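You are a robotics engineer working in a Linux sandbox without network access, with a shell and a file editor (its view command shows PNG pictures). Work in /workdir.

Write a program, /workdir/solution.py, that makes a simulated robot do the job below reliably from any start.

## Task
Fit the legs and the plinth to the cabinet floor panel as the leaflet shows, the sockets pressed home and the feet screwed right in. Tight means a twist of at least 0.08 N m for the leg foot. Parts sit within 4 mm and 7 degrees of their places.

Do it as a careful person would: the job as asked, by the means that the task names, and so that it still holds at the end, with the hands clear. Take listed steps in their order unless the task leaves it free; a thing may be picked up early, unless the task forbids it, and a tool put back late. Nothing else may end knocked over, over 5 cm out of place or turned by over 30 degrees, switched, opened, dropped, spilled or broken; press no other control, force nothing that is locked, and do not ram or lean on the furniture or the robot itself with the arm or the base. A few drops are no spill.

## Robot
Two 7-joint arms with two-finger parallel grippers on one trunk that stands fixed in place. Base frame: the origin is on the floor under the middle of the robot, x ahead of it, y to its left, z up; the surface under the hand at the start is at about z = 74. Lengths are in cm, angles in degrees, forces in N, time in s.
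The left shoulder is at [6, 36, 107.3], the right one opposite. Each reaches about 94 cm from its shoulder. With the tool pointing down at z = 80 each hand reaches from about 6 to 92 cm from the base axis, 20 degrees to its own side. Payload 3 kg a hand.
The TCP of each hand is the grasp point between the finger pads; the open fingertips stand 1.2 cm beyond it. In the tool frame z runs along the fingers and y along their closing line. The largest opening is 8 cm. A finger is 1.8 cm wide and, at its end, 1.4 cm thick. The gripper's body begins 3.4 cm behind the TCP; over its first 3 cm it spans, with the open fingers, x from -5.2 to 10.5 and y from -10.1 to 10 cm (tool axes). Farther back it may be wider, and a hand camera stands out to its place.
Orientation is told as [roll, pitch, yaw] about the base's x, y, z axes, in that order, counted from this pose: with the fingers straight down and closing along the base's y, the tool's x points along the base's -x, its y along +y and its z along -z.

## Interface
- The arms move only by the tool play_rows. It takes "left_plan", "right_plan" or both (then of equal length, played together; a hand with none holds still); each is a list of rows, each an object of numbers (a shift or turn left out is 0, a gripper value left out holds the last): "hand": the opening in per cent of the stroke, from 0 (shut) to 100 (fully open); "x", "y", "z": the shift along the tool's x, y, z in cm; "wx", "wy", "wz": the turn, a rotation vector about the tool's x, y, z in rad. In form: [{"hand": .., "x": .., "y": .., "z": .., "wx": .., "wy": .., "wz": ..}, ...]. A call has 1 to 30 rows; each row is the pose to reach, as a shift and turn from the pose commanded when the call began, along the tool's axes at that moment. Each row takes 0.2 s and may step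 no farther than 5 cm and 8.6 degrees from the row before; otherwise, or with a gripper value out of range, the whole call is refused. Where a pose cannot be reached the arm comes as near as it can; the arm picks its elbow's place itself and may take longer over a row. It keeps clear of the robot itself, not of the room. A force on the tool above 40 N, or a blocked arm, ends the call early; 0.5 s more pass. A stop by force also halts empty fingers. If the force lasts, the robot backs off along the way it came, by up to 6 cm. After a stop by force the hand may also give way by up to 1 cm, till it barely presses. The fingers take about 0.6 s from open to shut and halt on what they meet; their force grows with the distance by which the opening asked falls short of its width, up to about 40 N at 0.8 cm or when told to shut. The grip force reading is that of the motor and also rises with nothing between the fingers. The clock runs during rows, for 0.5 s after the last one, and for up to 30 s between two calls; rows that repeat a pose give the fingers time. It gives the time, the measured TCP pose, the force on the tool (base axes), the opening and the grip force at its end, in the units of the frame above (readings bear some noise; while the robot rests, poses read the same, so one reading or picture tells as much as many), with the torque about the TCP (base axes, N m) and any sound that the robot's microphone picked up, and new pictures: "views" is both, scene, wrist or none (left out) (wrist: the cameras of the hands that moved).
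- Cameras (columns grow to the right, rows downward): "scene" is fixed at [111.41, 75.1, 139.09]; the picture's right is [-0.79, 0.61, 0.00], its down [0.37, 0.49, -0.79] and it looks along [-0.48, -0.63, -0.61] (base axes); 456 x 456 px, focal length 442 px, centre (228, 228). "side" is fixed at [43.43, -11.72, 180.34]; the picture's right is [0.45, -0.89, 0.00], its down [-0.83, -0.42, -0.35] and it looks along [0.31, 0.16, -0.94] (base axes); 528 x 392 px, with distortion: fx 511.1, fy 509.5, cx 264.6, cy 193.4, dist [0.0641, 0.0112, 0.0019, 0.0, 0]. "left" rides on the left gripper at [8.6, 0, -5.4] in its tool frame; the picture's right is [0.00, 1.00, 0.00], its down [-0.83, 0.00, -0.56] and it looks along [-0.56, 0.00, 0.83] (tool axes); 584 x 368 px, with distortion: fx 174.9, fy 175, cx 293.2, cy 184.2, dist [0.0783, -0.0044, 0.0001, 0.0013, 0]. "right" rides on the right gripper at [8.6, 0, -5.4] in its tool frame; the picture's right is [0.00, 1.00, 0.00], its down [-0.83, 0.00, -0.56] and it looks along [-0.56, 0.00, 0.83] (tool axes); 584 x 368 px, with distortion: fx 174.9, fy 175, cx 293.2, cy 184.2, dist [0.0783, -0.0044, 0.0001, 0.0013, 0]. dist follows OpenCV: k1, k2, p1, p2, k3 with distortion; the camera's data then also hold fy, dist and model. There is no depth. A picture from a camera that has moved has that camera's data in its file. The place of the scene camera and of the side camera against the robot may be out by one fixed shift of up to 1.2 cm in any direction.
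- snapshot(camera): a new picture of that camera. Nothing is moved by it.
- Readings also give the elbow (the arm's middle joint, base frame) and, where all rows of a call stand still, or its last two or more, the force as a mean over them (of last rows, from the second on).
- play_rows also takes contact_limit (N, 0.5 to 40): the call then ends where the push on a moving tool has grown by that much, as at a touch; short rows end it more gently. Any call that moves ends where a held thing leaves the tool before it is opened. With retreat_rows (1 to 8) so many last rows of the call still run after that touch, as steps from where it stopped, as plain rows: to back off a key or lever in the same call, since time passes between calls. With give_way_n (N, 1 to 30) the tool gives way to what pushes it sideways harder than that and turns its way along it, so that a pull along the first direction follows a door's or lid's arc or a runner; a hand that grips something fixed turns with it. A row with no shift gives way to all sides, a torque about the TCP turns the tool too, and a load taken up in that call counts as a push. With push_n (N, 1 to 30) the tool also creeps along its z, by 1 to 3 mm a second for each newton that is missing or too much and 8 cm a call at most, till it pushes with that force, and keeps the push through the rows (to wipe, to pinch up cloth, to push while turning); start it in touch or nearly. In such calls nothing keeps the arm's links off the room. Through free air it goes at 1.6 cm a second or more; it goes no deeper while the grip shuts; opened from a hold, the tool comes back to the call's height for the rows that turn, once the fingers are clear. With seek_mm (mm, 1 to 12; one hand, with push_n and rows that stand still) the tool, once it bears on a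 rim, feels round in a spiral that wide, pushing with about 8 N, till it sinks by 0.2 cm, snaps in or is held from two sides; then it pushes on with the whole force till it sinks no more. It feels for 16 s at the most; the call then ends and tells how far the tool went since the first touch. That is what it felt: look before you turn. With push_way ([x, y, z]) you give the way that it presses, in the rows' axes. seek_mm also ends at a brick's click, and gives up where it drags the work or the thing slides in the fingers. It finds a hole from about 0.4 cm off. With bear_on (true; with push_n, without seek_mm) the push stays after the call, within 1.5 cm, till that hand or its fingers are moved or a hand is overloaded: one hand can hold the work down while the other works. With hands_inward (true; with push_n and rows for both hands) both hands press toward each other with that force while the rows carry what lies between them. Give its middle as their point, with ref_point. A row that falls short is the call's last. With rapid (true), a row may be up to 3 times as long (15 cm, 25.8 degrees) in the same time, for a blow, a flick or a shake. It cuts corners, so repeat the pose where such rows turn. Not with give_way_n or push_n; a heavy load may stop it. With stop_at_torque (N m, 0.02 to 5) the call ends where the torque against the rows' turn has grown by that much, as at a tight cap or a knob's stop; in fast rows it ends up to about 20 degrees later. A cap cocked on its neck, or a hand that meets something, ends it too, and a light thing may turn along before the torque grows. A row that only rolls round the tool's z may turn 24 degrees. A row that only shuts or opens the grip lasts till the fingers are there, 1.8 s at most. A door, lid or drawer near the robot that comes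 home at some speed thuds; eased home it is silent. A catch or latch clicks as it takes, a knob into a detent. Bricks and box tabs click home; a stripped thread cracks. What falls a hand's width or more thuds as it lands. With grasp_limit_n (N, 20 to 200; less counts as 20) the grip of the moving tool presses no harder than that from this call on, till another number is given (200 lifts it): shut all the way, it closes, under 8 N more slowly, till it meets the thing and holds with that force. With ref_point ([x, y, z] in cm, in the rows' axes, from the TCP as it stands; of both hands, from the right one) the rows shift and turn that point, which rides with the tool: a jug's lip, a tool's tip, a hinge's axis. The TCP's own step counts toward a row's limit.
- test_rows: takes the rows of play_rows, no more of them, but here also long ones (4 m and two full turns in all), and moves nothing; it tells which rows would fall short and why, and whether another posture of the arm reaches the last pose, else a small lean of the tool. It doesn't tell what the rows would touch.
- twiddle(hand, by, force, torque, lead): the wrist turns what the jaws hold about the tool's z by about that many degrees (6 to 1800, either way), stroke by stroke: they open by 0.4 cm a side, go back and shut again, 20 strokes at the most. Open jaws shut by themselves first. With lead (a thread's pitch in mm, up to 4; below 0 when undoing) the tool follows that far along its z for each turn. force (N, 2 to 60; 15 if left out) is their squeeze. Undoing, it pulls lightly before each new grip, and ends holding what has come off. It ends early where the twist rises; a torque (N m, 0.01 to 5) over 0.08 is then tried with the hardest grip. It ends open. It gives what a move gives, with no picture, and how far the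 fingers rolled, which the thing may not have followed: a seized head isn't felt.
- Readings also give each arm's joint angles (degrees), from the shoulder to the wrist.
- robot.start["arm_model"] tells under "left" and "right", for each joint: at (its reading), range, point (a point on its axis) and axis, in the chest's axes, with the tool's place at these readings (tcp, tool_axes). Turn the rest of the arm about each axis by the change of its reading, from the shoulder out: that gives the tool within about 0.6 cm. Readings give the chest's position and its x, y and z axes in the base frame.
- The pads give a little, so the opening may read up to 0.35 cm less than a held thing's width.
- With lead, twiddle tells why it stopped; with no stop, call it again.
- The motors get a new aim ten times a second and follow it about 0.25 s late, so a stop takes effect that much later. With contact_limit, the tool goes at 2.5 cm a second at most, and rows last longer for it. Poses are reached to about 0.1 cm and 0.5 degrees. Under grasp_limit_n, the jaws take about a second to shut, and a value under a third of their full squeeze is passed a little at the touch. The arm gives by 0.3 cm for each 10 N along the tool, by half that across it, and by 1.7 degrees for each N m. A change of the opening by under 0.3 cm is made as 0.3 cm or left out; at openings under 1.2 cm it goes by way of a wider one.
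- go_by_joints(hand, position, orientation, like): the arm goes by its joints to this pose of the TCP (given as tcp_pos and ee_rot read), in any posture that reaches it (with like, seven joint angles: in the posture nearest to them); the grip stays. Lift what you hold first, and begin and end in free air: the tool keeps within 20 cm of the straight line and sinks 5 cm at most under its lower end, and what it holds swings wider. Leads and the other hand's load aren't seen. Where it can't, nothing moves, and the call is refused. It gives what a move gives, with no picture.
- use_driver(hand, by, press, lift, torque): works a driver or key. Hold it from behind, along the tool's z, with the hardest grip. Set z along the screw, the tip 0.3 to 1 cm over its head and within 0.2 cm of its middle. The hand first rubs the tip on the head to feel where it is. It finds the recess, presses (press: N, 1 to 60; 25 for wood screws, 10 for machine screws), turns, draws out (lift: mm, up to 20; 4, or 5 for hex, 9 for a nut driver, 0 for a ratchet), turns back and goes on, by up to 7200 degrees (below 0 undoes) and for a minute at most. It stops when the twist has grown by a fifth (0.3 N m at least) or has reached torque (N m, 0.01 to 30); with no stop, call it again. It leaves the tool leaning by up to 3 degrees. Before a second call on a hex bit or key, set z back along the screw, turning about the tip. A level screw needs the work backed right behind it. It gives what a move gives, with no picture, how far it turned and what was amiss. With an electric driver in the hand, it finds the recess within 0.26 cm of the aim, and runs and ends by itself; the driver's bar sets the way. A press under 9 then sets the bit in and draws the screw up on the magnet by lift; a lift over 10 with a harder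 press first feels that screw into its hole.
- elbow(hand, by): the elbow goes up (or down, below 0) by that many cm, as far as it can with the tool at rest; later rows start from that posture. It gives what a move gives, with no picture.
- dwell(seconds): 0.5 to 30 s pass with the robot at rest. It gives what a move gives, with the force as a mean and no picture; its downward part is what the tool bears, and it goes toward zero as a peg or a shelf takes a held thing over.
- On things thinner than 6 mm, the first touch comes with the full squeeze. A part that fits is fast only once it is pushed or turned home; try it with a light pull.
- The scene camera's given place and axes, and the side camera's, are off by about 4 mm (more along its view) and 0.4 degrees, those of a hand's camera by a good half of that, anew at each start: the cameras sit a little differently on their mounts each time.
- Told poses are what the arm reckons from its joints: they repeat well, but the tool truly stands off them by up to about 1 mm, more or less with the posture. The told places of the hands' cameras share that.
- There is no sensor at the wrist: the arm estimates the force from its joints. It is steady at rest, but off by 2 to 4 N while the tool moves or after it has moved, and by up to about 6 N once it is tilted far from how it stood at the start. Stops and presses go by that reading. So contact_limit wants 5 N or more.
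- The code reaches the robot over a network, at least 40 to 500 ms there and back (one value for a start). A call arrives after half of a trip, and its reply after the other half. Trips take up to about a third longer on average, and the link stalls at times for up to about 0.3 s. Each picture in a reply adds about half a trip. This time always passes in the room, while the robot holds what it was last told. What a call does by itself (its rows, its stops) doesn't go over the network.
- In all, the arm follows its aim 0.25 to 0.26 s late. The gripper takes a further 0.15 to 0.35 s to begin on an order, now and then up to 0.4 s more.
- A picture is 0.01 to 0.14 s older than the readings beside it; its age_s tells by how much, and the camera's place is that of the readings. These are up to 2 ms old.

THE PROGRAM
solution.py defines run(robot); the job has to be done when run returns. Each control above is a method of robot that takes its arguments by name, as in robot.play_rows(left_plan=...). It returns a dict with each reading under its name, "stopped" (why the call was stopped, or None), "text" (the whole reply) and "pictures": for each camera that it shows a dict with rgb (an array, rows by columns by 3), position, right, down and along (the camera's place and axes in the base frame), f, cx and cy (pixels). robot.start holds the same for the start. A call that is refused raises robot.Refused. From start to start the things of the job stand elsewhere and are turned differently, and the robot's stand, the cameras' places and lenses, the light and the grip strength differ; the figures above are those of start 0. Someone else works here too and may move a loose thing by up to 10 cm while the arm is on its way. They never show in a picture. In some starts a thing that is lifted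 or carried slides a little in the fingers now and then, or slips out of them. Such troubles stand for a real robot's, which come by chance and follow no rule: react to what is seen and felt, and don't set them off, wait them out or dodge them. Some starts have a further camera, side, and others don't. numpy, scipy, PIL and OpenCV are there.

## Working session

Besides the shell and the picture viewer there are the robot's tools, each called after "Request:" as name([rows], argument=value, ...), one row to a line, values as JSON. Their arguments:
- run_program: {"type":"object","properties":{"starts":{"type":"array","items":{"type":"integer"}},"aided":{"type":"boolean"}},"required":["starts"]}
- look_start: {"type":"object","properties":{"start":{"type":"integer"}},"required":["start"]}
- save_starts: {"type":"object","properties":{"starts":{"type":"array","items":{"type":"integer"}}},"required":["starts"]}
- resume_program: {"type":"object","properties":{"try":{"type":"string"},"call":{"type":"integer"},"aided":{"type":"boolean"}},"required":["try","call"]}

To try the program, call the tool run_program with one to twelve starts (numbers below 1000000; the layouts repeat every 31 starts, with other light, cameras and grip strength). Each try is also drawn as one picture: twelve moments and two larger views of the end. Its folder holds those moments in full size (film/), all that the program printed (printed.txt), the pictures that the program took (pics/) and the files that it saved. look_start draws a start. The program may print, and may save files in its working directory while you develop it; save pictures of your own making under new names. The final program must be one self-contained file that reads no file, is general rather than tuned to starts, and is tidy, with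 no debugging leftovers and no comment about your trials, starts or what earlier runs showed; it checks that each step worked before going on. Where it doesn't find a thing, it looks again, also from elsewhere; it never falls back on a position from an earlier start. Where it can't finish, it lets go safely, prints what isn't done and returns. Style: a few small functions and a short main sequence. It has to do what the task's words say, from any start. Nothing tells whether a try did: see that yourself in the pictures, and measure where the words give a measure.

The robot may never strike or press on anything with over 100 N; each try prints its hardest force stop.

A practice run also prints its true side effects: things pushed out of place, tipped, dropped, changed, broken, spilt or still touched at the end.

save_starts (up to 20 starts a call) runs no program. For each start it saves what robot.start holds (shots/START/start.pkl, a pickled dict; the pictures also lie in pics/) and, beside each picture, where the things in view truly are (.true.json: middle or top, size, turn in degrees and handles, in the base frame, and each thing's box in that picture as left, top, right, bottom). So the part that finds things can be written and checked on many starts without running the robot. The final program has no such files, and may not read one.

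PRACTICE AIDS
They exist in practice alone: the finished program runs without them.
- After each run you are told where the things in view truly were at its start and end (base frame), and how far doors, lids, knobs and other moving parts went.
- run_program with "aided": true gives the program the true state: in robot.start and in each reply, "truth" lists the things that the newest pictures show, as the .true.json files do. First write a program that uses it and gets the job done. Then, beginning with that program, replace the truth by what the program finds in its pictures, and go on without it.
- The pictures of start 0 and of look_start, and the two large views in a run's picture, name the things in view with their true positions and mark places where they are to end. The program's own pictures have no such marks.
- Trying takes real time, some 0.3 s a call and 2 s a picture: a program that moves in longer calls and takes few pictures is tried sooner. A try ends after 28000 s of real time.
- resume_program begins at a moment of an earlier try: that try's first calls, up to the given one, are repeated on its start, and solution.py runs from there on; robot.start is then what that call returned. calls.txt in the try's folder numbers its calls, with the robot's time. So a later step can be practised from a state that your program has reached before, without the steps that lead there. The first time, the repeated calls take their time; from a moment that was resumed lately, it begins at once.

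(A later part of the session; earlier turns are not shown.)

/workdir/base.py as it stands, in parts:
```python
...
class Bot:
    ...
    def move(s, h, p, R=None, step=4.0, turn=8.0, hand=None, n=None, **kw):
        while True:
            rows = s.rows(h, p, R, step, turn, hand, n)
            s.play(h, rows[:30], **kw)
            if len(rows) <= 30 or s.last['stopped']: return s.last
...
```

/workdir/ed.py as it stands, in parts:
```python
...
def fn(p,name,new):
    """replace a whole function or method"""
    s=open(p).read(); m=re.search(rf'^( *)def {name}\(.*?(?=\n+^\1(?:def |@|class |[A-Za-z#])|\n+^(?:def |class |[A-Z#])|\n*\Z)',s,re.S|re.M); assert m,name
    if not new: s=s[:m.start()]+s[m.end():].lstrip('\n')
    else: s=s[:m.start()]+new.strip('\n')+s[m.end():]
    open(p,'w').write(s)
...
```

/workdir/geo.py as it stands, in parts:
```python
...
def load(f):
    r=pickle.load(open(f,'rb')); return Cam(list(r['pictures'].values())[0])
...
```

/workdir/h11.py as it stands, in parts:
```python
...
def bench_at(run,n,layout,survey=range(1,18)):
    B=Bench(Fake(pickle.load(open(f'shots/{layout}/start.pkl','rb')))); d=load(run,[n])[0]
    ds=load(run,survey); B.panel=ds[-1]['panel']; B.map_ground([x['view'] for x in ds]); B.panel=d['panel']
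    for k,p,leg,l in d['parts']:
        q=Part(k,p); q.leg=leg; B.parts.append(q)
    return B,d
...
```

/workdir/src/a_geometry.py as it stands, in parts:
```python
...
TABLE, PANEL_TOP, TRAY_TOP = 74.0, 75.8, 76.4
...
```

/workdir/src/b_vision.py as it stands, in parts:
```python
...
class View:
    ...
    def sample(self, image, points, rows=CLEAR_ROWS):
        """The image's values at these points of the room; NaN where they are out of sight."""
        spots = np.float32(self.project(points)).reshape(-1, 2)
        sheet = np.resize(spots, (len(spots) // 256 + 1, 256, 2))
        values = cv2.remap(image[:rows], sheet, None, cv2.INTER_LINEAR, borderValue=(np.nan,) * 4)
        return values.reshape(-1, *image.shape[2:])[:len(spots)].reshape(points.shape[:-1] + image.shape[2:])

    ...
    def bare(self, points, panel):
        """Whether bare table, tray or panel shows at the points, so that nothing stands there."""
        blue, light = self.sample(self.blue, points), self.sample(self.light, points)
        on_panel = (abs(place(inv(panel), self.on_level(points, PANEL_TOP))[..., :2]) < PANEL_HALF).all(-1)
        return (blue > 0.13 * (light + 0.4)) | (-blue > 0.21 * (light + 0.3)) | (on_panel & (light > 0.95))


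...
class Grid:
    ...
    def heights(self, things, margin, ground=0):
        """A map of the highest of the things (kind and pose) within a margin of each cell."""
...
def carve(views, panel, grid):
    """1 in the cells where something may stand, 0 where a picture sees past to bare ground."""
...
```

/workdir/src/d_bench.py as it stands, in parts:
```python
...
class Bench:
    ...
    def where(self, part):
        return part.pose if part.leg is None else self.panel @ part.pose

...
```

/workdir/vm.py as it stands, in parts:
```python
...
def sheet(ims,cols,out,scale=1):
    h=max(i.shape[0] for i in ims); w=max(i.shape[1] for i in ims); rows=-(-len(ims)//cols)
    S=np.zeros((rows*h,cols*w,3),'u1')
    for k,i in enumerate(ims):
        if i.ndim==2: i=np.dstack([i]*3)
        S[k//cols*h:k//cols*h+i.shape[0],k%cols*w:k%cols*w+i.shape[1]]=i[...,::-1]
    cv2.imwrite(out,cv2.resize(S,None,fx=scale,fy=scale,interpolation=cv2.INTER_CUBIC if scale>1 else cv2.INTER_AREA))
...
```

```bash
cd /workdir; cat src/e_plan.py src/f_steps.py
```

```text
# ---------------------------------------------------------------- planning

HOVER = 6  # height over a grip from which the hand takes a look
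Move = namedtuple('Move', 'cost arm part grasp leg')


def grasps(kind):
    """The ways to hold a part: tool poses in its frame, each with what speaks against it."""
    spec = KINDS[kind]
    yaws = {'clip': (90, -90), 'plinth': (90, -90), 'socket': range(0, 360, 30)}.get(kind, range(0, 360, 15))
    spots = {'clip': [(0.86, 0)], 'plinth': [(0, 0), (0, 2), (0, 4)]}.get(kind, [(0, 0)])
    for tilt in sorted({sign * tilt for tilt in spec.tilts for sign in (1, -1)}):
        height = spec.tips + 1.2 * np.cos(np.radians(tilt)) + 0.9 * abs(np.sin(np.radians(tilt)))
        for yaw, (x, y) in itertools.product(yaws, spots):
            on_corners = kind == 'socket' and yaw % 60 > 0
            yield tool((x, y, height), yaw, tilt), y / 3 + on_corners


def opening(kind):
    return KINDS[kind].grip[1] + 1.1


def rater(bench, arm, kind, rise, *without):
    """A function that tells how awkward a pose of the hand is: inf if out of reach or obstructed."""
    points, near, far = hand_points(opening(kind)), bench.heights(0.3, *without), bench.heights(1.2, *without)

    def rate(pose):
        slack = min(arm.slack(pose), arm.slack(raised(pose, rise)))
        if slack < 0.1 or lean(pose) > 50 or pose[2, 2] > 0 or bench.clearance(near, pose, points) < 0.05:
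            return np.inf
        roll = arm.split(pose)[5]
        return (np.inf if abs(roll) > 161 else (lean(pose) / 20) ** 2 + ((roll - 45 * arm.side) / 150) ** 2
                + max(1.5 - slack, 0) + max(abs(roll) - 145, 0) / 10 + (bench.clearance(far, pose, points) < 0))
    return rate


def seat_rater(bench, arm, kind, leg, *without):
    """A function that gives, for a grasp, the cost and the turn of the best way onto a leg."""
    spec = KINDS[kind]
    below = [part for part in bench.parts if part.leg == leg and kind != 'plinth']
    rate = rater(bench, arm, kind, spec.entry - spec.release + spec.hover, *without, *below)
    known = {}

    def best(grasp):
        options = []
        for turn in range(0, 360, spec.period):
            pose = bench.panel @ seat(kind, leg, spec.release) @ frame(yaw=turn) @ grasp
            key = tuple(np.round(pose.ravel(), 2))
            known[key] = known[key] if key in known else rate(pose)
            options.append((known[key], turn))
        return min(options)
    return best


def direct_move(bench, kind, leg, sources):
    """The easiest way for one arm to bring one of the sources to a leg."""
    moves = [Move(np.inf, None, None, None, leg)]
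    for arm in bench.arms:
        at_seat = seat_rater(bench, arm, kind, leg)
        options = [(grasp, at_seat(grasp)[0] + cost) for grasp, cost in grasps(kind)]
        for part in sources:
            below = [other for other in bench.parts if other.leg == part.leg and other.leg is not None]
            rate, pose = rater(bench, arm, kind, HOVER, part, *below), bench.where(part)
            moves += [Move(cost + rate(pose @ grasp), arm, part, grasp, leg) for grasp, cost in options if cost < np.inf]
    return min(moves, key=lambda move: move.cost)


def next_move(bench, kind, leg, later):
    """The next move toward filling a leg: straight there, or first onto a later leg for the other arm."""
    loose = [part for part in bench.parts if part.kind == kind and part.leg is None]
    waiting = [part for part in bench.parts if part.kind == kind and part.leg in later]
    relay = kind in ('tube', 'foot')
    best = direct_move(bench, kind, leg, loose + waiting * relay)
    for stop in later if relay and best.cost > 5 else ():
        if not bench.fitted(kind, stop):
            stand_in = Part(kind, seat(kind, stop, KINDS[kind].release))
            stand_in.leg = stop
            first = direct_move(bench, kind, stop, loose)
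            cost = first.cost + direct_move(bench, kind, leg, [stand_in]).cost + 2
            best = min(best, first._replace(cost=cost), key=lambda move: move.cost)
    if best.cost == np.inf:
        raise Upset(f'no {kind} was found that a hand can bring to its place')
    return best


def upright_grasp(bench, part, options):
    """The arm and the grasp, out of the options, that suit a part on a leg best."""
    rated = []
    for arm in bench.arms:
        rate = rater(bench, arm, part.kind, 4, *(other for other in bench.parts if other.leg == part.leg))
        for grasp in options:
            pose = bench.where(part) @ grasp
            rated.append((rate(pose) + abs(arm.split(pose)[5]) / 60, arm, grasp))
    cost, arm, grasp = min(rated, key=lambda option: option[0])
    if cost == np.inf:
        raise Upset(f'no hand gets at a fitted {part.kind}')
    return arm, grasp


def pull_needed(bench):
    """How far the panel has to come toward the robot for upright hands to reach all of the work."""
    spots = [seat('foot', leg, 21) for leg in range(4)] + [seat('plinth', 0, 18)]

    def slack(pull):
        poses = [shifted(bench.panel, (-pull, 0, 0)) @ spot @ FINGERS_DOWN for spot in spots]
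        return min(max(arm.slack(pose) for arm in bench.arms) for pose in poses)
    pull = next((pull for pull in np.arange(0, 15, 0.25) if slack(pull) > (1.5 if pull < 4.5 else 0.8)), 0)
    return pull if pull > 1.25 else 0
# ---------------------------------------------------------------- taking and carrying

def approach(bench, arm, part, grasp):
    """Bring the open hand over a part, looking at it on the way down, and go down to the grasp."""
    long = part.kind == 'plinth'  # only a picture from higher up shows both its ends
    height, views = max(20 if long else HOVER, SAFE_LEVEL + 2 - (bench.where(part) @ grasp)[2, 3]), []
    bench.make_way(arm)
    bench.travel(arm, arm.leant(raised(bench.where(part) @ grasp, height)), width=opening(part.kind))
    for _ in range(4):
        views = (views if long else []) + [arm.look()]
        if bench.sight(part, views) < 0.5 and height < HOVER + 2:
            break
        height = HOVER
        arm.must_go(raised(bench.where(part) @ grasp, HOVER), step=1.2)
    goal = bench.where(part) @ grasp
    arm.must_go(raised(goal, 4), step=1.2)
    if arm.lower(goal) > 0.4:
        raise Upset(f'the hand met something on its way down to a {part.kind}')


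def pick(bench, arm, part, grasp):
    part.handled = True
    approach(bench, arm, part, grasp)
    arm.grip(0)
    if not arm.holds(part.kind):
        raise Upset(f'the jaws did not close on a {part.kind} as they should')
    part.pose, part.leg, part.done = bench.where(part), None, False
    miss = place(inv(arm.pose), (part.pose @ grasp)[:3, 3]) * (1, 0, 1)
    arm.load, arm.held = part, shifted(inv(grasp), miss)
    arm.must_go(raised(arm.pose, 3.2), step=0.8)


def check_load(bench, arm, view):
    """Measure how the part sits in the jaws, where it may have slid down or aside."""
    kind, before = arm.load.kind, arm.pose @ arm.held
    if not arm.holds(kind):
        raise Upset(f'a {kind} has slipped out of the jaws')
    others = bench.things() + arm.fingers()

    def best(shape, starts, freedom, pivot, reaches=(0.4, 0.3, 0.2, 0.2)):
        def measure(at, reach):
            return [edges(view, shape, at, reach, others + [(kind, at)] * (shape != kind), rows=330)]
        return max((fit(measure, start, freedom, pivot, reaches, fewest=12) for start in starts),
                   key=lambda found: found[1] - 0.05 * norm((before - found[0])[:3, 3]))
    jaws = frame(arm.pose[:3, 3], heading(arm.pose @ frame(yaw=90)) - 90)
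    play, slides = (0.06, 0.03, 0.3, 0.1, 0.7, 0.2), np.arange(0, 2.5, 0.3)
    pose, quality = best(kind, [raised(before, -slid) for slid in slides[::2]], play, jaws)
    if quality < 0.7:
        starts = [shifted(before, aside * jaws[:3, 0] - slid * UP) for aside in np.arange(-1, 1.1, 0.25) for slid in slides]
        other = best(kind, starts, (0.12, *play[1:]), jaws, (0.2, 0.15, 0.1, 0.1))
        pose, quality = other if other[1] > quality + 0.2 * (kind != 'clip') else (pose, quality)
    if kind == 'tube':
        pose = raised(pose, (before - pose)[2, 3])
        starts = [raised(pose, -slid) @ frame(yaw=turn) for slid in slides[::2] for turn in range(0, 60, 12)]
        end = best('spigot', starts, (0.1, 0.1, 0.3, 0, 0, 8), None)[0]
        pose = raised(pose, (end - pose)[2, 3]) @ frame(yaw=heading(end) - heading(pose))
    if quality > 0.5:
        arm.held = inv(arm.pose) @ pose
    return quality


def line_up(bench, arm, leg):
    """Carry the load over its leg and sight both. Gives the hand's pose with the load at height 0."""
    kind = arm.load.kind
    low = KINDS[kind].entry + KINDS[kind].hover
    height = max(low, SAFE_LEVEL + 1 - PANEL_TOP) if kind in ('tube', 'plinth') else low

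    def origin():
        turn = seat_rater(bench, arm, kind, leg)(inv(arm.held))[1]
        return bench.panel @ seat(kind, leg, 0) @ frame(yaw=turn) @ inv(arm.held)
    for _ in range(5):
        before, hover = bench.panel, raised(origin(), height)
        if kind == 'tube':  # so that the spigot does not show against the dark socket
            hover = shifted(hover, hover[:3, 0] * (-4, -4, 0))
        bench.travel(arm, arm.leant(hover))
        view, hiding = arm.look(), [(kind, arm.pose @ arm.held)]
        if height == low:
            check_load(bench, arm, view)
        if bench.follow_panel([view], hiding) < 0.5:
            bench.refind_panel(arm)
        elif height == low and norm(bench.panel - before) < 1:
            return shifted(origin(), bench.tube_top_offset(view, leg, hiding) * (kind in ('clip', 'foot')))
        height = low
    raise Upset(f'a {kind} could not be lined up with its place')


def let_go(arm):
    """Open the jaws and draw the hand straight up."""
    arm.ease()
    arm.grip(min(arm.width + 1.4, 8))
    arm.load = None
    arm.go(arm.leant(raised(arm.pose, 5)), step=1.2)


def put_back(bench, arm):
    """Set the load down where it was taken; the plinth goes beside its stand, on the emptied tray."""
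    spot = arm.load.pose @ frame((-6 * (arm.load.kind == 'plinth'), 0, 0)) @ inv(arm.held)
    bench.travel(arm, arm.leant(raised(spot, 6)))
    arm.lower(raised(spot, TABLE - TRAY_TOP))
    let_go(arm)


# ---------------------------------------------------------------- fitting

def sink(arm, origin, height):
    """Go straight down till the load is at a height or bears; gives the height reached."""
    arm.lower(raised(arm.pose, height - arm.over(origin)))
    return arm.over(origin)


def feel_way(arm, origin):
    """Feel round for the opening with the load on its rim; gives the height reached."""
    arm.press(8, seek_mm=6)
    return arm.over(origin)


def seat_socket(arm, origin):
    """Press till the pegs snap in. Once they are in the holes, the socket must not be lifted."""
    if sink(arm, origin, 0.7) > 1.8:
        return False
    arm.sounds = ''
    for _ in range(4):
        arm.press(30, give_way_n=3)
        entered = arm.over(origin) < 0.6
        if entered and 'snap' not in arm.sounds:
            arm.go(raised(arm.pose, -0.3), raised(arm.pose, -0.3))
        arm.ease()
        if 'snap' in arm.sounds:
            return True
        if entered:
            arm.grip(arm.width + 1)
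            arm.go(raised(arm.pose, 0.2))
            arm.grip(0)
        else:
            feel_way(arm, origin)
    if arm.over(origin) < 0.8:
        let_go(arm)
        raise Stuck('a socket does not snap home')
    return False


def seat_tube(arm, origin):
    """Lower the tube; while it bears on the socket, turn it to and fro till the spigot drops in."""
    def turned(angle):
        return nudged(arm.pose, np.radians([0, 0, 0, 0, 0, angle]), (arm.pose @ arm.held)[:3, 3])
    for sweep in (9, -18, 40, -40, -22):
        if sink(arm, origin, 0.2) < 1.4:
            break
        angles = np.linspace(0, sweep, int(abs(sweep) / 1.5) + 1)
        arm.press(6, [turned(angle) for angle in angles], stop_at_torque=0.15)
        if arm.reply['stopped']:
            arm.go(turned(-2 * np.sign(sweep)))
    arm.press(12)
    return arm.over(origin) < 1.2


def seat_clip(arm, origin):
    """Take the ring down the tube as far as the hand can follow; it slides the rest by itself.

    Once the ring is over the tube it must not be lifted, or it may take the tube along.
    """
    if sink(arm, origin, 10.5) > 11.4:
        feel_way(arm, origin)
        arm.ease()
    if arm.over(origin) > 11.6:
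        return False
    if sink(arm, origin, KINDS['clip'].release) > 9:
        arm.press(10, [arm.pose] * 5, give_way_n=3)
    return True


def seat_foot(arm, origin):
    """Stand the stud in the mouth of the thread."""
    return sink(arm, origin, 11.1) < 11.7 or feel_way(arm, origin) < 11.7


def seat_plinth(arm, origin):
    """Slide the channels down over the clips' tabs till the plinth stands on the panel."""
    if sink(arm, origin, -0.2) > 0.5:
        feel_way(arm, origin)
    return sink(arm, origin, -0.2) < 0.5


SEATERS = {'socket': seat_socket, 'tube': seat_tube, 'clip': seat_clip, 'foot': seat_foot, 'plinth': seat_plinth}


def put_on(bench, arm, leg):
    """Fit the load to a leg, let go and see that it sits there."""
    part, spec = arm.load, KINDS[arm.load.kind]
    for _ in range(3):
        origin = line_up(bench, arm, leg)
        arm.must_go(arm.leant(raised(origin, spec.entry + 3)), step=1.2)
        arm.lower(raised(origin, spec.entry + 0.6))
        if SEATERS[part.kind](arm, origin):
            part.leg, part.pose = leg, seat(part.kind, leg, spec.release if part.kind == 'foot' else spec.home)
            let_go(arm)
            if not bench.inspect(arm, part):
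                raise Upset(f'a {part.kind} does not sit in its place')
            part.done = part.kind != 'foot'
            return
        arm.ease()
        arm.must_go(arm.leant(raised(origin, spec.entry + 3)), step=0.8)
    raise Upset(f'a {part.kind} did not go into its place')


def pull_panel(bench):
    """Slide the panel nearer by one of its rear legs, if the hands do not reach all of the work."""
    pull, handles = pull_needed(bench), [part for part in bench.parts if part.leg in (2, 3)]
    if pull and handles:
        handle = max(handles, key=lambda part: part.pose[2, 3])
        arm, grasp = upright_grasp(bench, handle, [grasp for grasp, _ in grasps(handle.kind) if lean(grasp) < 1])
        approach(bench, arm, handle, grasp)
        arm.grip(0)
        arm.go(shifted(arm.pose, (-pull, 0, 0)), step=0.4)
        bench.panel = shifted(bench.panel, (-pull, 0, 0))
        let_go(arm)
        bench.refind_panel(arm)


def fit_parts(bench, kind, legs):
    for index, leg in enumerate(legs):
        while not bench.fitted(kind, leg):
            pull_panel(bench)
            move = next_move(bench, kind, leg, legs[index + 1:])
            pick(bench, move.arm, move.part, move.grasp)
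            put_on(bench, move.arm, move.leg)


def screw_in(bench, leg):
    """Turn the foot on a leg in till it is tight, and see that it has gone right down."""
    foot = bench.fitted('foot', leg)
    if foot.done:
        return
    pull_panel(bench)
    arm, grasp = upright_grasp(bench, foot, [tool(2.9 * UP, yaw) for yaw in range(0, 360, 15)])
    approach(bench, arm, foot, grasp)
    tight = any(arm.screw() for _ in range(6))
    let_go(arm)
    if not tight:
        raise Upset('a foot does not come tight')
    before, foot.pose = foot.pose, seat('foot', leg, KINDS['foot'].home)
    foot.done = bench.inspect(arm, foot)
    if not foot.done:
        foot.pose = before
        raise Upset('a foot is tight but not right down')


# ---------------------------------------------------------------- the job

LEAFLET = {'socket': (2, 3, 0, 1), 'tube': (0, 1, 2, 3), 'clip': (1, 0), 'foot': (0, 1, 2, 3), 'plinth': (0,)}


def assemble(bench):
    """Go through the leaflet, from wherever the work stands."""
    bench.take_stock()
    for kind, legs in LEAFLET.items():
        fit_parts(bench, kind, legs)
        for leg in legs if kind == 'foot' else ():
            screw_in(bench, leg)


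def clear_hands(bench):
    """Set down what a hand still holds, and park both hands."""
    for arm in sorted(bench.arms, key=lambda arm: -norm(arm.pose - arm.rest)):
        with contextlib.suppress(Upset, arm.robot.Refused):
            if arm.load and arm.holds(arm.load.kind):
                arm.ease()
                put_back(bench, arm)
        with contextlib.suppress(Upset, arm.robot.Refused):
            if arm.load or arm.pose[2, 3] < SAFE_LEVEL + 2:
                let_go(arm)
            bench.park(arm)


def run(robot):
    bench = Bench(robot)
    for _ in range(10):
        try:
            assemble(bench)
            break
        except Stuck as trouble:
            print(f'Stopping: {trouble}.')
            break
        except (Upset, robot.Refused) as trouble:
            print(f'Trouble: {trouble}.')
        finally:
            clear_hands(bench)
    undone = [f'{count} x {kind}' for kind, spec in KINDS.items()
              if (count := spec.count - sum(part.done for part in bench.parts if part.kind == kind))]
    print('Not done: ' + ', '.join(undone) if undone else 'The legs and the plinth are fitted.')
```

```bash
cd /workdir; cat devlog.py; echo ------; cat xd.py; echo ------; cat xr.py; echo -----; cat L.py; echo ----; cat h11.py; echo ----; cat ed.py; echo ---; cat h2.py; ls runs
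```

```text
# ---- development only: keep every picture with the truth, log the steps
import pickle as _pickle, sys as _sys, traceback as _tb
np.set_printoptions(precision=2,suppress=True,linewidth=200)
_LOG=[]; _F=open('log.txt','w'); _T=open('truth.txt','w'); _S={'truth':[],'t':0,'n':0}
_KIND={'leg socket':'socket','leg tube':'tube','plinth clip':'clip','leg foot':'foot','plinth':'plinth','cabinet floor panel':'panel'}
_MID={'socket':(0,0,.75),'tube':(0,0,5.8),'clip':(.86,0,.7),'foot':(0,0,1.75),'plinth':(-.45,0,7.25),'panel':(0,0,-.9)}
def _log(*a): print(f"{_S['t']:.0f}s #{_S['n']}",*a,file=_F,flush=True)
def _truth(r):
    t=r.get('truth'); t=(t['things'] if isinstance(t,dict) else t)
    if t:
        _S['truth']=t; print(_S['n'],_S['t'],[(_KIND.get(x['name']),x['centre'],x['yaw'],x['tilt']) for x in t],file=_T,flush=True)
def _err(kind,pose):
    c=place(pose,np.array(_MID[kind],float)); T=[t for t in _S['truth'] if _KIND.get(t['name'])==kind]
    if not T: return ''
    t=min(T,key=lambda t:norm(t['centre']-c)); per={'socket':180,'tube':60,'foot':1e-9}.get(kind,360)
    return f"err{c-t['centre']} yaw{wrap(heading(pose)-t['yaw']-90,per):.1f} lean{lean(pose):.1f}/{t['tilt']}"
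class _Spy:
    def __init__(s,r): s._r=r; s.start=r.start; s.Refused=r.Refused
    def __getattr__(s,name):
        def call(**k):
            r=getattr(s._r,name)(**k); _S['n']+=1; _S['t']=r.get('time_s',_S['t']); _truth(r)
            extra={a:b for a,b in r.items() if 'joints allow' not in a and 'stops so' not in a and not a.startswith(('left_','right_','chest','time_s','text','pictures','stopped','truth','taken','every row'))}
            if r['stopped'] or extra or 'push_n' in k or _sys._getframe(2).f_code.co_name=='grip':
                h=k.get('hand') or ('left' if 'left_plan' in k else 'right')
                _log('   ',_sys._getframe(2).f_code.co_name.replace('<genexpr>','go'),{a:b for a,b in k.items() if a not in('left_plan','right_plan','push_way','hand')},r.get(h+'_tcp_pos'),'F',r.get(h+'_ft_force'),'w',r.get(h+'_gripper_width'),(r['stopped'] or '').replace('the force on the tool changed by as much as was asked','dF').replace('stopped in ','').replace('the force on the tool','F')[:42],str(extra)[:420] if extra else '')
            return r
        return call
def _look(self):
    r=self.robot.snapshot(camera=self.name); p=dict(r['pictures'][self.name]); v=View(p,self.camera)
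    p['rgb']=cv2.imencode('.png',p['rgb'])[1]
    tag=_sys._getframe(1).f_code.co_name.strip('<>'); _LOG.append(0); b=_S.get('bench')
    _pickle.dump(dict(tag=tag,hand=self.name,pic=p,pose=self.pose,width=self.width,truth=r.get('truth'),mount=self.camera.mount,white=self.camera.white,time=_S['t'],
        load=self.load and self.load.kind,held=self.held,panel=b.panel,parts=[(q.kind,q.pose,q.leg,q is self.load) for q in b.parts]),open(f'v{len(_LOG):03d}_{tag}.pkl','wb'))
    return v
Arm.look=_look
def _wrap(owner,name,after):
    f=getattr(owner,name) if owner else globals()[name]
    def g(*a,**k):
        try: r=f(*a,**k)
        except Upset as e:
            if not hasattr(e,'told'): e.told=1; _log('UPSET',e,' <- '.join(f.name for f in _tb.extract_tb(e.__traceback__)[::-1] if f.name!='g'))
            raise
        m=after(r,*a)
        if m: _log(name,m)
        return r
    setattr(owner,name,g) if owner else globals().__setitem__(name,g)
def _near(arm): return ' '.join(f"{_KIND.get(t['name'])}{np.array(t['centre'])}y{t['yaw']:.0f}t{t['tilt']}" for t in _S['truth'] if _KIND.get(t['name']) and norm((t['centre']-arm.pose[:3,3])[:2])<3.5)
_wrap(Bench,'__init__',lambda r,b,*a:_S.update(bench=b))
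_wrap(Bench,'find_panel',lambda r,b,*a:_err('panel',b.panel))
_wrap(Bench,'refind_panel',lambda r,b,*a:_err('panel',b.panel))
_wrap(Bench,'follow_panel',lambda r,b,*a:f'v{len(_LOG)} q{r:.2f} '+_err('panel',b.panel))
_wrap(Bench,'search',lambda r,b,*a:f'v{len(_LOG)} missing {b.missing()} '+' '.join(f'{p.kind}{middle(p.kind,p.pose).round(1)}'+(f'L{np.degrees(np.arccos(p.pose[2,2])):.0f}' if p.pose[2,2]<.996 else '') for p in b.parts if p.leg is None))
_wrap(Bench,'sight',lambda r,b,part,*a:f'v{len(_LOG)} moved {r:.2f} '+_err(part.kind,b.where(part)))
_wrap(Bench,'sits',lambda r,b,part,*a:(part.leg is not None or r<.7) and f'v{len(_LOG)} {part.kind} {part.leg} q{r:.2f} '+_err(part.kind,b.where(part)))
_wrap(Bench,'inspect',lambda r,b,arm,part:f'{r} {part.kind} {part.leg} '+_near(arm))
_wrap(None,'next_move',lambda r,b,*a:f'{r.part.kind} {b.where(r.part)[:3,3]} -> leg {r.leg} {r.arm.name} tilt {lean(r.grasp):.0f} cost {r.cost:.1f}')
_wrap(None,'pull_needed',lambda r,*a:r and f'{r}')
_wrap(None,'check_load',lambda r,b,arm,*a:f'v{len(_LOG)} {arm.load.kind} q{r:.2f} w{arm.width} '+_err(arm.load.kind,arm.pose@arm.held))
_wrap(None,'sink',lambda r,arm,o,*a:f'h{r:.2f} off{(arm.pose-o)[:2,3]}')
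_wrap(None,'feel_way',lambda r,*a:f'h{r:.2f}')
_wrap(Bench,'travel',lambda r,b,arm,g,*a:(_S.get('joints') or g is arm.rest) and f"{arm.name} {g[:3,3]} {arm.reply[arm.name+'_joint angles']}")
_wrap(None,'assemble',lambda r,*a:'done')
_wrap(None,'put_back',lambda r,b,arm:_near(arm))
_run=run
def run(robot):
    try: _run(_Spy(robot))
    except Exception as e: _log('CRASH',repr(e),' <- '.join(f'{f.name}:{f.lineno}' for f in _tb.extract_tb(e.__traceback__)[::-1] if f.name!='g')); print('CRASH',repr(e)[:200])
    _F.close()
------
_S['joints']=0
def _run(robot):
    rng=np.random.default_rng(int(abs(robot.start['left_tcp_pos'][0])*1000))
    b=Bench(robot); b.take_stock()
    jobs=[('socket',2),('socket',1),('clip',1),('foot',3),('foot',1),('tube',3),('tube',1)]+[('plinth',0)]*int(rng.random()<.4)
    for kind,leg in jobs:
        try:
            m=direct_move(b,kind,leg,[p for p in b.parts if p.kind==kind])
            if m.cost==np.inf: continue
            arm=m.arm; pick(b,arm,m.part,m.grasp)
            turn=seat_rater(b,arm,kind,leg)(inv(arm.held))[1]
            goal=arm.leant(raised(b.panel@seat(kind,leg,0)@frame(yaw=turn)@inv(arm.held),KINDS[kind].entry+KINDS[kind].hover))
            up=arm.leant(raised(arm.pose,max(goal[2,3]-arm.pose[2,3],2)+(8 if kind=='tube' else 0))); goal[2,3]=up[2,3]
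            arm.go(up); poses=arm.way(arm.pose,[goal])[:20]; k=rng.integers(0,max(len(poses)-2,1))
            rows=arm.rows(poses,0)
            for r in rows[arm.name+'_plan'][k:]: r['hand']=min(100,(arm.width+.5)/.08)
            arm.note(robot.play_rows(**rows)); _log('drop',kind,k,len(poses),poses[k][:3,3])
            arm.load=None; b.parts.remove(m.part); arm.go(arm.leant(raised(arm.pose,8)))
        except Upset as e:
            arm.load=None; b.parts.remove(m.part); arm.grip(8); arm.go(arm.leant(raised(arm.pose,12)))
    _log('SURVEY',len(_LOG)+1)
    for x,y,yaw in ((-2, 2, 0), (2, 6, -75), (4, 0, -170), (0, -4, 70)): b.look_from(b.arms[0],b.panel[:3,3]+(x,y,28),yaw)
    for arm in b.arms: b.round_of_looks(arm,(72,b.panel[1,3]+32*arm.side),105)
    b.park(b.arms[1])
------
def _run(robot):
    b=Bench(robot); R=[]
    for arm in b.arms: arm.go(arm.rest); arm.unwind()
    for arm in b.arms:
        for x,y,z in ((62,26,79),(74,26,79),(60,2,86),(74,10,86),(68,45,78),(60,-12,78)):
            y=y if arm.side>0 else 8-y
            for yaw in range(0,360,45):
                for tilt in (-58,-42,42,58):
                    pose=tool((x,y,z),yaw,tilt); roll=arm.split(pose)[5]; sl=arm.slack(pose)
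                    if sl<.1 or abs(roll)>161: continue
                    W=arm.way(arm.pose,[pose]); W=[W[i] for i in np.unique(np.linspace(0,len(W)-1,14).astype(int))]
                    try: r=robot._r.test_rows(**arm.rows(W))
                    except robot.Refused as e: R.append((arm.name,x,y,z,yaw,tilt,roll,sl,'refused '+str(e)[:80])); continue
                    R.append((arm.name,x,y,z,yaw,tilt,roll,sl,'ok' if 'every row is in reach' in r else r['text'][:400]))
    _pickle.dump(R,open('reach.pkl','wb')); print(len(R),sum(r[-1]!='ok' for r in R))
-----
"""load pictures logged by devlog"""
from dev import *
exec(src('a','b','c','d','e','f'))
def load(run,nums=None):
    fs=sorted(glob.glob(f'/workdir/runs/{run}/v*_*.pkl')); last={}
    out=[]
    for f in fs:
        n=int(f.split('/')[-1][1:4]); d=pickle.load(open(f,'rb')); last[d['hand']]=(d['mount'],d['white'])
        if nums is None or n in nums:
            d=rd(f); d['n']=n; out.append(d)
    cams={}
    for h,(m,w) in last.items(): cams[h]=Camera(); cams[h].mount=m; cams[h].white=w
    for d in out: d['view']=View(d['pic'],cams[d['hand']])
    return out
def known(d,without_load=True):
    return [(k,p if leg is None else d['panel']@p) for k,p,leg,isload in d['parts'] if not isload]
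def fingers(d): return [('finger', d['pose'] @ frame(yaw=yaw) @ frame((0, d['width'] / 2, 0))) for yaw in (0, 180)]
def true_near(d,kind,at):
    T=[tpose(t,frame)[1:]+(t,) for t in things(d['truth']) if KIND.get(t['name'])==kind]
    return min(T,key=lambda x:norm(x[0][:3,3]-at))
----
"""rebuild the bench at a logged view"""
from L import *
class Fake:
    def __init__(s,st): s.start=st
def bench_at(run,n,layout,survey=range(1,18)):
    B=Bench(Fake(pickle.load(open(f'shots/{layout}/start.pkl','rb')))); d=load(run,[n])[0]
    ds=load(run,survey); B.panel=ds[-1]['panel']; B.map_ground([x['view'] for x in ds]); B.panel=d['panel']
    for k,p,leg,l in d['parts']:
        q=Part(k,p); q.leg=leg; B.parts.append(q)
    return B,d
if __name__=='__main__':
  ims=[]
  for run,n,lay in (('024_start12',80,12),('024_start10',93,10)):
    B,d=bench_at(run,n,lay); H=B.heights(.3)
    ims.append(cv2.resize(np.clip((H-73)*25,0,255).astype('u1'),None,fx=2,fy=2,interpolation=0))
    print(run,B.panel[:3,3],[(p.leg) for p in B.parts if p.kind=='foot'])
    for leg in range(4):
        if B.fitted('foot',leg): continue
        for arm in B.arms:
            at=seat_rater(B,arm,'foot',leg); G=[(g,at(g)[0]) for g,c in grasps('foot')]
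            print(' leg',leg,arm.name,'seat ok',sum(c<np.inf for g,c in G),end=' ')
            for p in B.parts:
                if p.kind=='foot' and p.leg is None:
                    r=rater(B,arm,'foot',HOVER,p); print('pick ok',sum(r(p.pose@g)<np.inf for g,c in G),'both',sum(r(p.pose@g)+c<np.inf for g,c in G),end=' ')
            print()
  sheet(ims,2,'o.png',1)
----
import re
def sub(p,a,b):
    s=open(p).read(); assert s.count(a)==1,(p,s.count(a),a); open(p,'w').write(s.replace(a,b))
def fn(p,name,new):
    """replace a whole function or method"""
    s=open(p).read(); m=re.search(rf'^( *)def {name}\(.*?(?=\n+^\1(?:def |@|class |[A-Za-z#])|\n+^(?:def |class |[A-Z#])|\n*\Z)',s,re.S|re.M); assert m,name
    if not new: s=s[:m.start()]+s[m.end():].lstrip('\n')
    else: s=s[:m.start()]+new.strip('\n')+s[m.end():]
    open(p,'w').write(s)
g,v,c,b,e,f=[f'/workdir/src/{n}.py' for n in('a_geometry','b_vision','c_arm','d_bench','e_plan','f_steps')]; d='/workdir/devlog.py'
---
"""standard detection harness"""
from L import *
import multiprocessing as mp
def job(run):
    ds=load(run,range(1,40)); 
    ds=ds[:next(i for i,d in enumerate(ds) if d['panel'] is not None and d['mount'][0,3]!=0)+8]; views=[d['view'] for d in ds]; panel=ds[-1]['panel']
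    t0=time.time(); F=find_parts(views,panel,LAID_OUT,[]); dt=time.time()-t0
    out=[];T=[x for x in alltruth(ds,frame) if x[0]!='panel']; worst=0;wy=0
    for k,P,t in T:
        c=[(norm(place(p,np.array(MID[k],float))-t['centre']),p) for kk,p in F if kk==k]
        e,p=min(c,key=lambda x:x[0]) if c else (99,None)
        if e>.45: out.append(f"{k}{np.array(t['centre'])}t{t['tilt']} e{e:.1f}")
        else:
            worst=max(worst,e)
            if k in('socket','clip','plinth'): wy=max(wy,abs(wrap(heading(p)-heading(P),180 if k=='socket' else 360)))
            if abs(lean(p)-t['tilt'])>4: out.append(f"{k} lean {lean(p):.0f}/{t['tilt']}")
    return f'{run} v{len(ds)} {len(F)}/{len(T)} worst {worst:.2f} yaw {wy:.1f} {dt:.0f}s '+' '.join(out)
if __name__=='__main__':
    runs=sys.argv[1:] or sorted(r[5:] for r in glob.glob('runs/02[123]_*'))
    with mp.Pool(2) as p:
        for r in p.imap(job,runs): print(r,flush=True)
003_start0
004_start0
005_start0
006_start0
007_start0
008_start0
009_start0
010_start0
011_start1
011_start11
011_start15
011_start25
011_start4
011_start6
012_start0
012_start17
012_start25
012_start4
012_start6
012_start8
013_start0
014_start0
014_start8
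015_start8
016_start0
016_start8
017_start0
018_start0
018_start8
019_start8
020_start8
021_start10
021_start12
021_start13
021_start14
021_start16
021_start17
021_start19
021_start2
021_start3
021_start5
021_start7
021_start9
022_start1012
022_start1013
022_start1014
022_start1015
022_start1016
022_start1018
022_start1019
022_start1020
022_start1021
022_start1022
023_start1023
023_start1024
023_start1025
023_start1026
023_start1027
023_start1028
023_start1030
024_start10
024_start12
024_start13
024_start16
024_start19
024_start3
025_start0
```

```bash
cd /workdir; python3 - <<'E'
import pickle
R=pickle.load(open('runs/025_start0/reach.pkl','rb'))
for r in R:
    if r[-1]!='ok': print(r[:6],round(r[6]),round(r[7],1),r[-1][:260].replace('\n',' '))
E
time python3 h2.py
```

```text
('left', 62, 26, 79, 180, -58) -125 30.0 left hand would fall short: row 14 (row 14: joint 6 at its end (1 is at the shoulder); short by 0.8 cm and 66.0 degrees; another posture of the arm reaches the last pose)
('left', 62, 26, 79, 180, 42) -125 7.5 left hand would fall short: row 14 (row 14: joint 2, 7 at its end (1 is at the shoulder); short by 0.5 cm and 34.0 degrees; another posture of the arm reaches the last pose)
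('left', 62, 26, 79, 180, 58) -125 1.7 left hand would fall short: row 14 (row 14: joint 2, 7 at its end (1 is at the shoulder); short by 0.4 cm and 38.0 degrees; another posture of the arm reaches the last pose)
('left', 74, 26, 79, 180, -58) -127 19.5 left hand would fall short: row 14 (row 14: joint 6 at its end (1 is at the shoulder); short by 0.5 cm and 45.0 degrees; another posture of the arm reaches the last pose)
('left', 60, 2, 86, 135, 42) -148 1.2 left hand would fall short: row 12, 13, 14 (row 12: joint 2, 7 at its end (1 is at the shoulder); short by 0.9 cm and 35.0 degrees; another posture of the arm reaches the last pose)
('left', 60, 2, 86, 180, 42) -103 3.0 left hand would fall short: row 14 (row 14: joint 2, 7 at its end (1 is at the shoulder); short by 1.0 cm and 61.0 degrees; another posture of the arm reaches the last pose)
('left', 74, 10, 86, 180, -42) -114 17.7 left hand would fall short: row 14 (row 14: joint 7 at its end (1 is at the shoulder); short by 0.2 cm and 14.0 degrees; another posture of the arm reaches the last pose)
('left', 68, 45, 78, 180, -58) -143 24.4 left hand would fall short: row 14 (row 14: joint 6 at its end (1 is at the shoulder); short by 0.3 cm and 29.0 degrees; another posture of the arm reaches the last pose)
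('left', 68, 45, 78, 180, 42) -143 1.6 left hand would fall short: row 14 (row 14: joint 2, 7 at its end (1 is at the shoulder); short by 0.4 cm and 28.0 degrees; another posture of the arm reaches the last pose)
('left', 60, -12, 78, 180, -42) -93 14.7 left hand would fall short: row 14 (row 14: joint 7 at its end (1 is at the shoulder); short by 0.8 cm and 40.0 degrees; another posture of the arm reaches the last pose)
('right', 74, -2, 86, 225, -42) 153 14.7 right hand would fall short: row 12 (row 12: joint 7 at its end (1 is at the shoulder); short by 0.1 cm and 5.0 degrees; another posture of the arm reaches the last pose)
('right', 68, -37, 78, 0, 58) -44 24.5 right hand would fall short: row 8 (row 8: joint 5 at its end (1 is at the shoulder); short by 1.1 cm and 2.0 degrees; no clear posture reaches the last pose from here; it does with the tool turned by [-8.0, 0.0, -13.0] degrees about the base axes)
('right', 68, -37, 78, 180, -58) 136 24.5 right hand would fall short: row 14 (row 14: joint 5 at its end (1 is at the shoulder); short by 1.1 cm and 6.0 degrees; no clear posture reaches the last pose from here; it does with the tool turned by [8.0, 0.0, 13.0] degrees about the base axes)
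('right', 60, 20, 78, 225, -42) 134 11.2 right hand would fall short: row 12, 13 (row 12: joint 7 at its end (1 is at the shoulder); short by 0.2 cm and 8.0 degrees; another posture of the arm reaches the last pose)
021_start10 v17 15/15 worst 0.45 yaw 1.3 17s 
021_start12 v17 15/15 worst 0.14 yaw 0.7 17s 
021_start13 v17 15/15 worst 0.24 yaw 1.2 21s foot[ 71.9 -34.2  75.7]t0 e0.5
021_start14 v17 15/15 worst 0.33 yaw 1.0 21s 
021_start16 v17 15/15 worst 0.16 yaw 2.0 25s 
021_start17 v17 15/15 worst 0.41 yaw 1.3 34s foot lean 0/5
021_start19 v17 15/15 worst 0.26 yaw 0.9 12s 
021_start2 v17 15/15 worst 0.22 yaw 0.4 15s 
021_start3 v17 15/15 worst 0.39 yaw 1.0 15s 
021_start5 v17 15/15 worst 0.15 yaw 1.3 13s foot[ 70.3 -29.5  75.7]t0 e0.5
021_start7 v17 15/15 worst 0.17 yaw 0.9 14s 
021_start9 v17 15/15 worst 0.40 yaw 0.8 16s 
022_start1012 v17 15/15 worst 0.36 yaw 1.3 25s 
022_start1013 v17 15/15 worst 0.19 yaw 1.4 30s 
022_start1014 v17 15/15 worst 0.25 yaw 1.5 29s 
022_start1015 v17 15/15 worst 0.17 yaw 0.6 11s 
022_start1016 v17 15/15 worst 0.22 yaw 0.8 29s foot[ 75.7 -29.5  75.7]t0 e0.6
022_start1018 v17 15/15 worst 0.27 yaw 1.8 18s clip[77.3 40.2 77.1]t0 e1.2
022_start1019 v17 15/15 worst 0.15 yaw 0.2 10s 
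022_start1020 v17 15/15 worst 0.21 yaw 60.0 22s 
022_start1021 v17 15/15 worst 0.36 yaw 1.5 24s 
022_start1022 v17 15/15 worst 0.35 yaw 1.2 48s foot[ 64.4 -33.4  75.8]t5 e0.5
023_start1023 v17 15/15 worst 0.28 yaw 1.3 18s 
023_start1024 v17 15/15 worst 0.26 yaw 1.3 22s 
023_start1025 v17 15/15 worst 0.32 yaw 1.6 30s 
023_start1026 v17 15/15 worst 0.34 yaw 1.1 16s 
023_start1027 v17 15/15 worst 0.41 yaw 3.3 29s tube[ 83.  -29.5  80.2]t0 e0.5 socket[62.9 37.4 77.1]t0 e0.5 foot[ 56.3 -11.8  75.8]t55 e0.5 foot[ 72.9 -34.5  75.8]t2 e0.6
023_start1028 v17 15/15 worst 0.43 yaw 1.5 24s 
023_start1030 v17 15/15 worst 0.19 yaw 0.5 13s 
real	5m22.788s
user	10m13.873s
sys	0m15.212s
```

```bash
cd /workdir; cat dev.py vm.py | head -70; python3 h11.py; python3 - <<'E'
import cv2,numpy as np
a=[cv2.imread(f'shots/{n}/pics/000_scene.png') for n in (0,12,19)]
o=cv2.imread('o.png'); print(o.shape)
o=cv2.resize(o,(1368,int(o.shape[0]*1368/o.shape[1])))
cv2.imwrite('o1.png',np.vstack([np.hstack(a),o]))
E
```

```text
"""offline helpers"""
import glob,pickle,sys,time
from vm import rd,sheet
import numpy as np
np.set_printoptions(precision=2,suppress=True,linewidth=190)
def src(*names):
    return '\n\n'.join(open(f).read() for n in names for f in sorted(glob.glob(f'/workdir/src/{n}_*.py')))
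KIND={'leg socket':'socket','leg tube':'tube','plinth clip':'clip','leg foot':'foot','plinth':'plinth','cabinet floor panel':'panel'}
MID={'socket':(0,0,.75),'tube':(0,0,5.8),'clip':(.86,0,.7),'foot':(0,0,1.75),'plinth':(-.45,0,7.25),'panel':(0,0,-.9)}
def things(T): return (T['things'] if isinstance(T,dict) else T) or []
def tpose(t,frame):
    k=KIND[t['name']]; return k,frame(t['centre'],t['yaw']+90)@frame(-np.array(MID[k]))
def alltruth(ds,frame):
    out=[]
    for d in ds:
        for t in things(d['truth']):
            out=[u for u in out if np.linalg.norm(np.array(u['centre'])-t['centre'])>1]+[t]
    return [tpose(t,frame)+(t,) for t in out if t['name'] in KIND]
import cv2
def overlay(view,E,centre,half=70,z=3,gain=.6):
    u=view.project(np.array(centre,float)); x0,y0=(u-half).astype(int)
    im=(np.clip(view.rgb*gain,0,1)**.7*255).astype('u1')
    im=cv2.warpAffine(im,np.array([[z,0,-x0*z],[0,z,-y0*z]],float),(2*half*z,2*half*z),flags=cv2.INTER_CUBIC)
    for p,n,o,px,st in E:
        for a,b,s in zip(view.project(p),view.project(p+n*o[:,None]),st):
            cv2.circle(im,tuple(((a-[x0,y0])*z).round().astype(int)),1,(255,0,0),-1)
            if s>.5: cv2.circle(im,tuple(((b-[x0,y0])*z).round().astype(int)),1,(0,255,0),-1)
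    return im
import sys,pickle,cv2,numpy as np
def rd(f):
    d=pickle.load(open(f,'rb')); p=d['pic']
    if p['rgb'].ndim<3: p['rgb']=cv2.imdecode(p['rgb'],1)
    return d
def sheet(ims,cols,out,scale=1):
    h=max(i.shape[0] for i in ims); w=max(i.shape[1] for i in ims); rows=-(-len(ims)//cols)
    S=np.zeros((rows*h,cols*w,3),'u1')
    for k,i in enumerate(ims):
        if i.ndim==2: i=np.dstack([i]*3)
        S[k//cols*h:k//cols*h+i.shape[0],k%cols*w:k%cols*w+i.shape[1]]=i[...,::-1]
    cv2.imwrite(out,cv2.resize(S,None,fx=scale,fy=scale,interpolation=cv2.INTER_CUBIC if scale>1 else cv2.INTER_AREA))
if __name__=='__main__':
    sheet([rd(f)['pic']['rgb'] for f in sys.argv[4:]],int(sys.argv[3]),sys.argv[1],float(sys.argv[2]))
024_start12 [66.35  7.37 75.8 ] [2, 0, 1, None]
 leg 3 left seat ok 168 pick ok 0 both 0 
 leg 3 right seat ok 168 pick ok 0 both 0 
024_start10 [67.9   9.86 75.8 ] [None, None, 1, 0]
 leg 2 left seat ok 168 pick ok 0 both 0 pick ok 0 both 0 
 leg 2 right seat ok 168 pick ok 0 both 0 pick ok 0 both 0 
 leg 3 left seat ok 168 pick ok 0 both 0 pick ok 0 both 0 
 leg 3 right seat ok 168 pick ok 0 both 0 pick ok 0 both 0 
(400, 1668, 3)
```

View /workdir/o1.png

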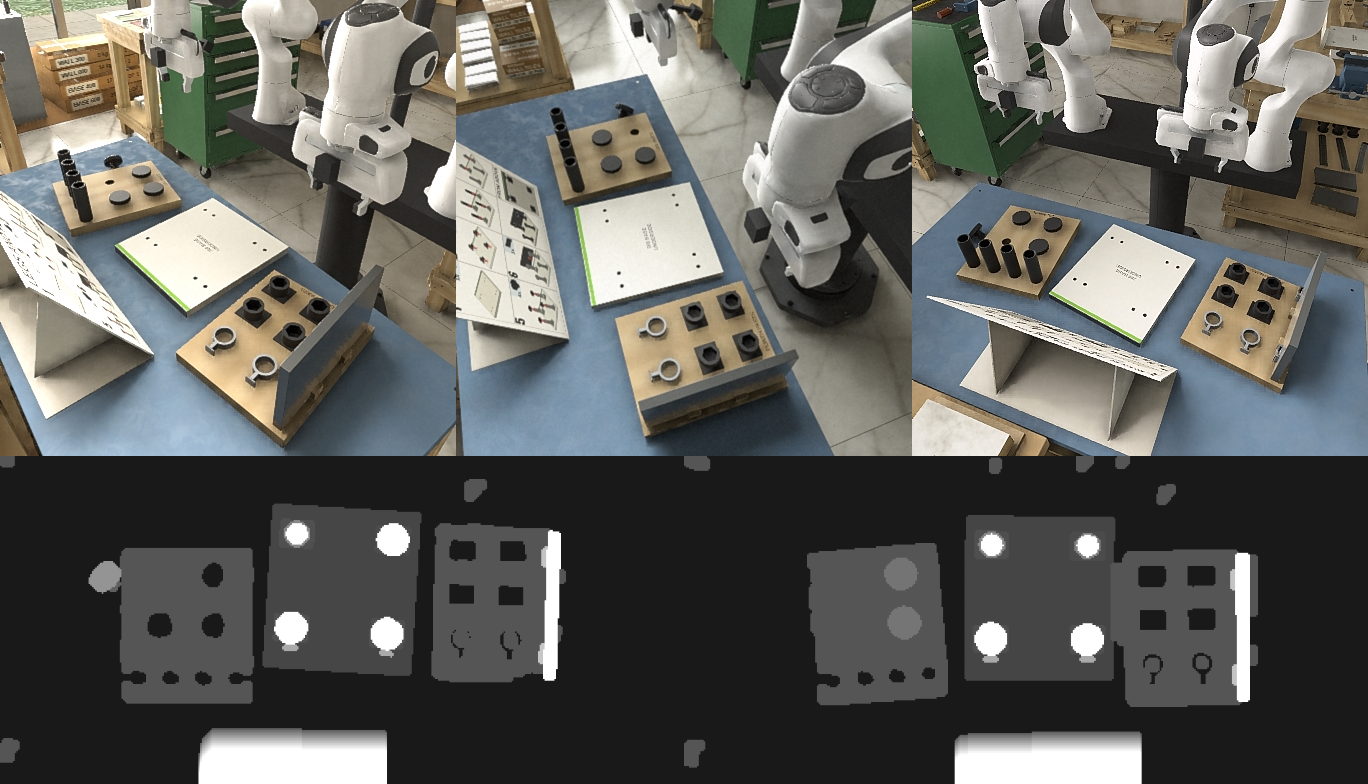

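```bash
cd /workdir; cp -r src src_v3
cat > h14.py <<'E'
"""ground maps"""
from h11 import *
ims=[]
for run,lay in (('024_start12',12),('024_start10',10),('024_start3',3),('024_start13',13),('024_start16',16),('024_start19',19)):
    B,d=bench_at(run,17,lay); B.parts=[]; H=B.heights(0)
    ims.append(np.clip((H-73)*40,0,255).astype('u1'))
sheet(ims,3,'o.png',1)
E
python3 - <<'E'
from ed import *
fn(b,'map_ground','''
    def map_ground(self, views):
        """Map the table, the trays on it, and the slope of whatever stands behind them."""
        cells = self.MAP.points[..., 0, :]
        blue = np.array([view.sample(view.blue / (view.light + 0.4), cells) for view in views])
        past = (blue > 0.13) | [(view.sample(view.light, cells) > 0.95) & (abs(cast) < 0.08) for view, cast in zip(views, blue)]
        trays = ndimage.binary_opening((blue < -0.2).any(0) & ~past.any(0), np.ones((3, 3)))
        trays = ndimage.binary_opening(ndimage.binary_fill_holes(trays), np.ones((5, 5)))
        behind = (carve(views, self.panel, self.MAP)[..., 0] > 0) & (cells[..., 0] > 80)
        slope = 1.8 * self.MAP.size * ndimage.binary_opening(behind, np.ones((15, 45))).cumsum(0)
        self.ground = np.float32(np.where(trays | (slope > 0), TRAY_TOP + slope, TABLE))
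''')
E
python3 h14.py
```

```text
(no output)
```

View /workdir/o.png

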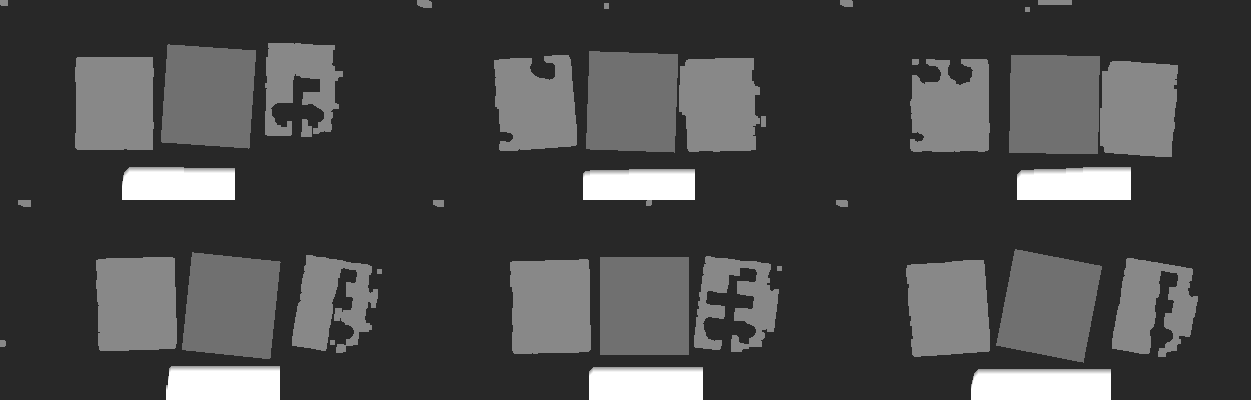

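```bash
cd /workdir; python3 - <<'E'
from ed import *
fn(b,'map_ground','''
    def map_ground(self, views):
        """Map the table, the trays on it, and the slope of whatever stands behind them."""
        cells = self.MAP.points[..., 0, :]
        blue = np.array([view.sample(view.blue / (view.light + 0.4), cells) for view in views])
        seen_past = (blue > -0.1) & [view.bare(cells, self.panel) for view in views]
        trays = np.uint8(ndimage.binary_opening((blue < -0.2).any(0) & ~seen_past.any(0), np.ones((3, 3))))
        for outline in cv2.findContours(trays, cv2.RETR_EXTERNAL, cv2.CHAIN_APPROX_SIMPLE)[0]:
            cv2.fillConvexPoly(trays, cv2.convexHull(outline), int(cv2.contourArea(outline) > 200))
        behind = (carve(views, self.panel, self.MAP)[..., 0] > 0) & (cells[..., 0] > 80)
        slope = 1.8 * self.MAP.size * ndimage.binary_opening(behind, np.ones((15, 45))).cumsum(0)
        self.ground = np.float32(np.where(trays + slope > 0, TRAY_TOP + slope, TABLE))
''')
E
python3 h14.py
```

```text
(no output)
```

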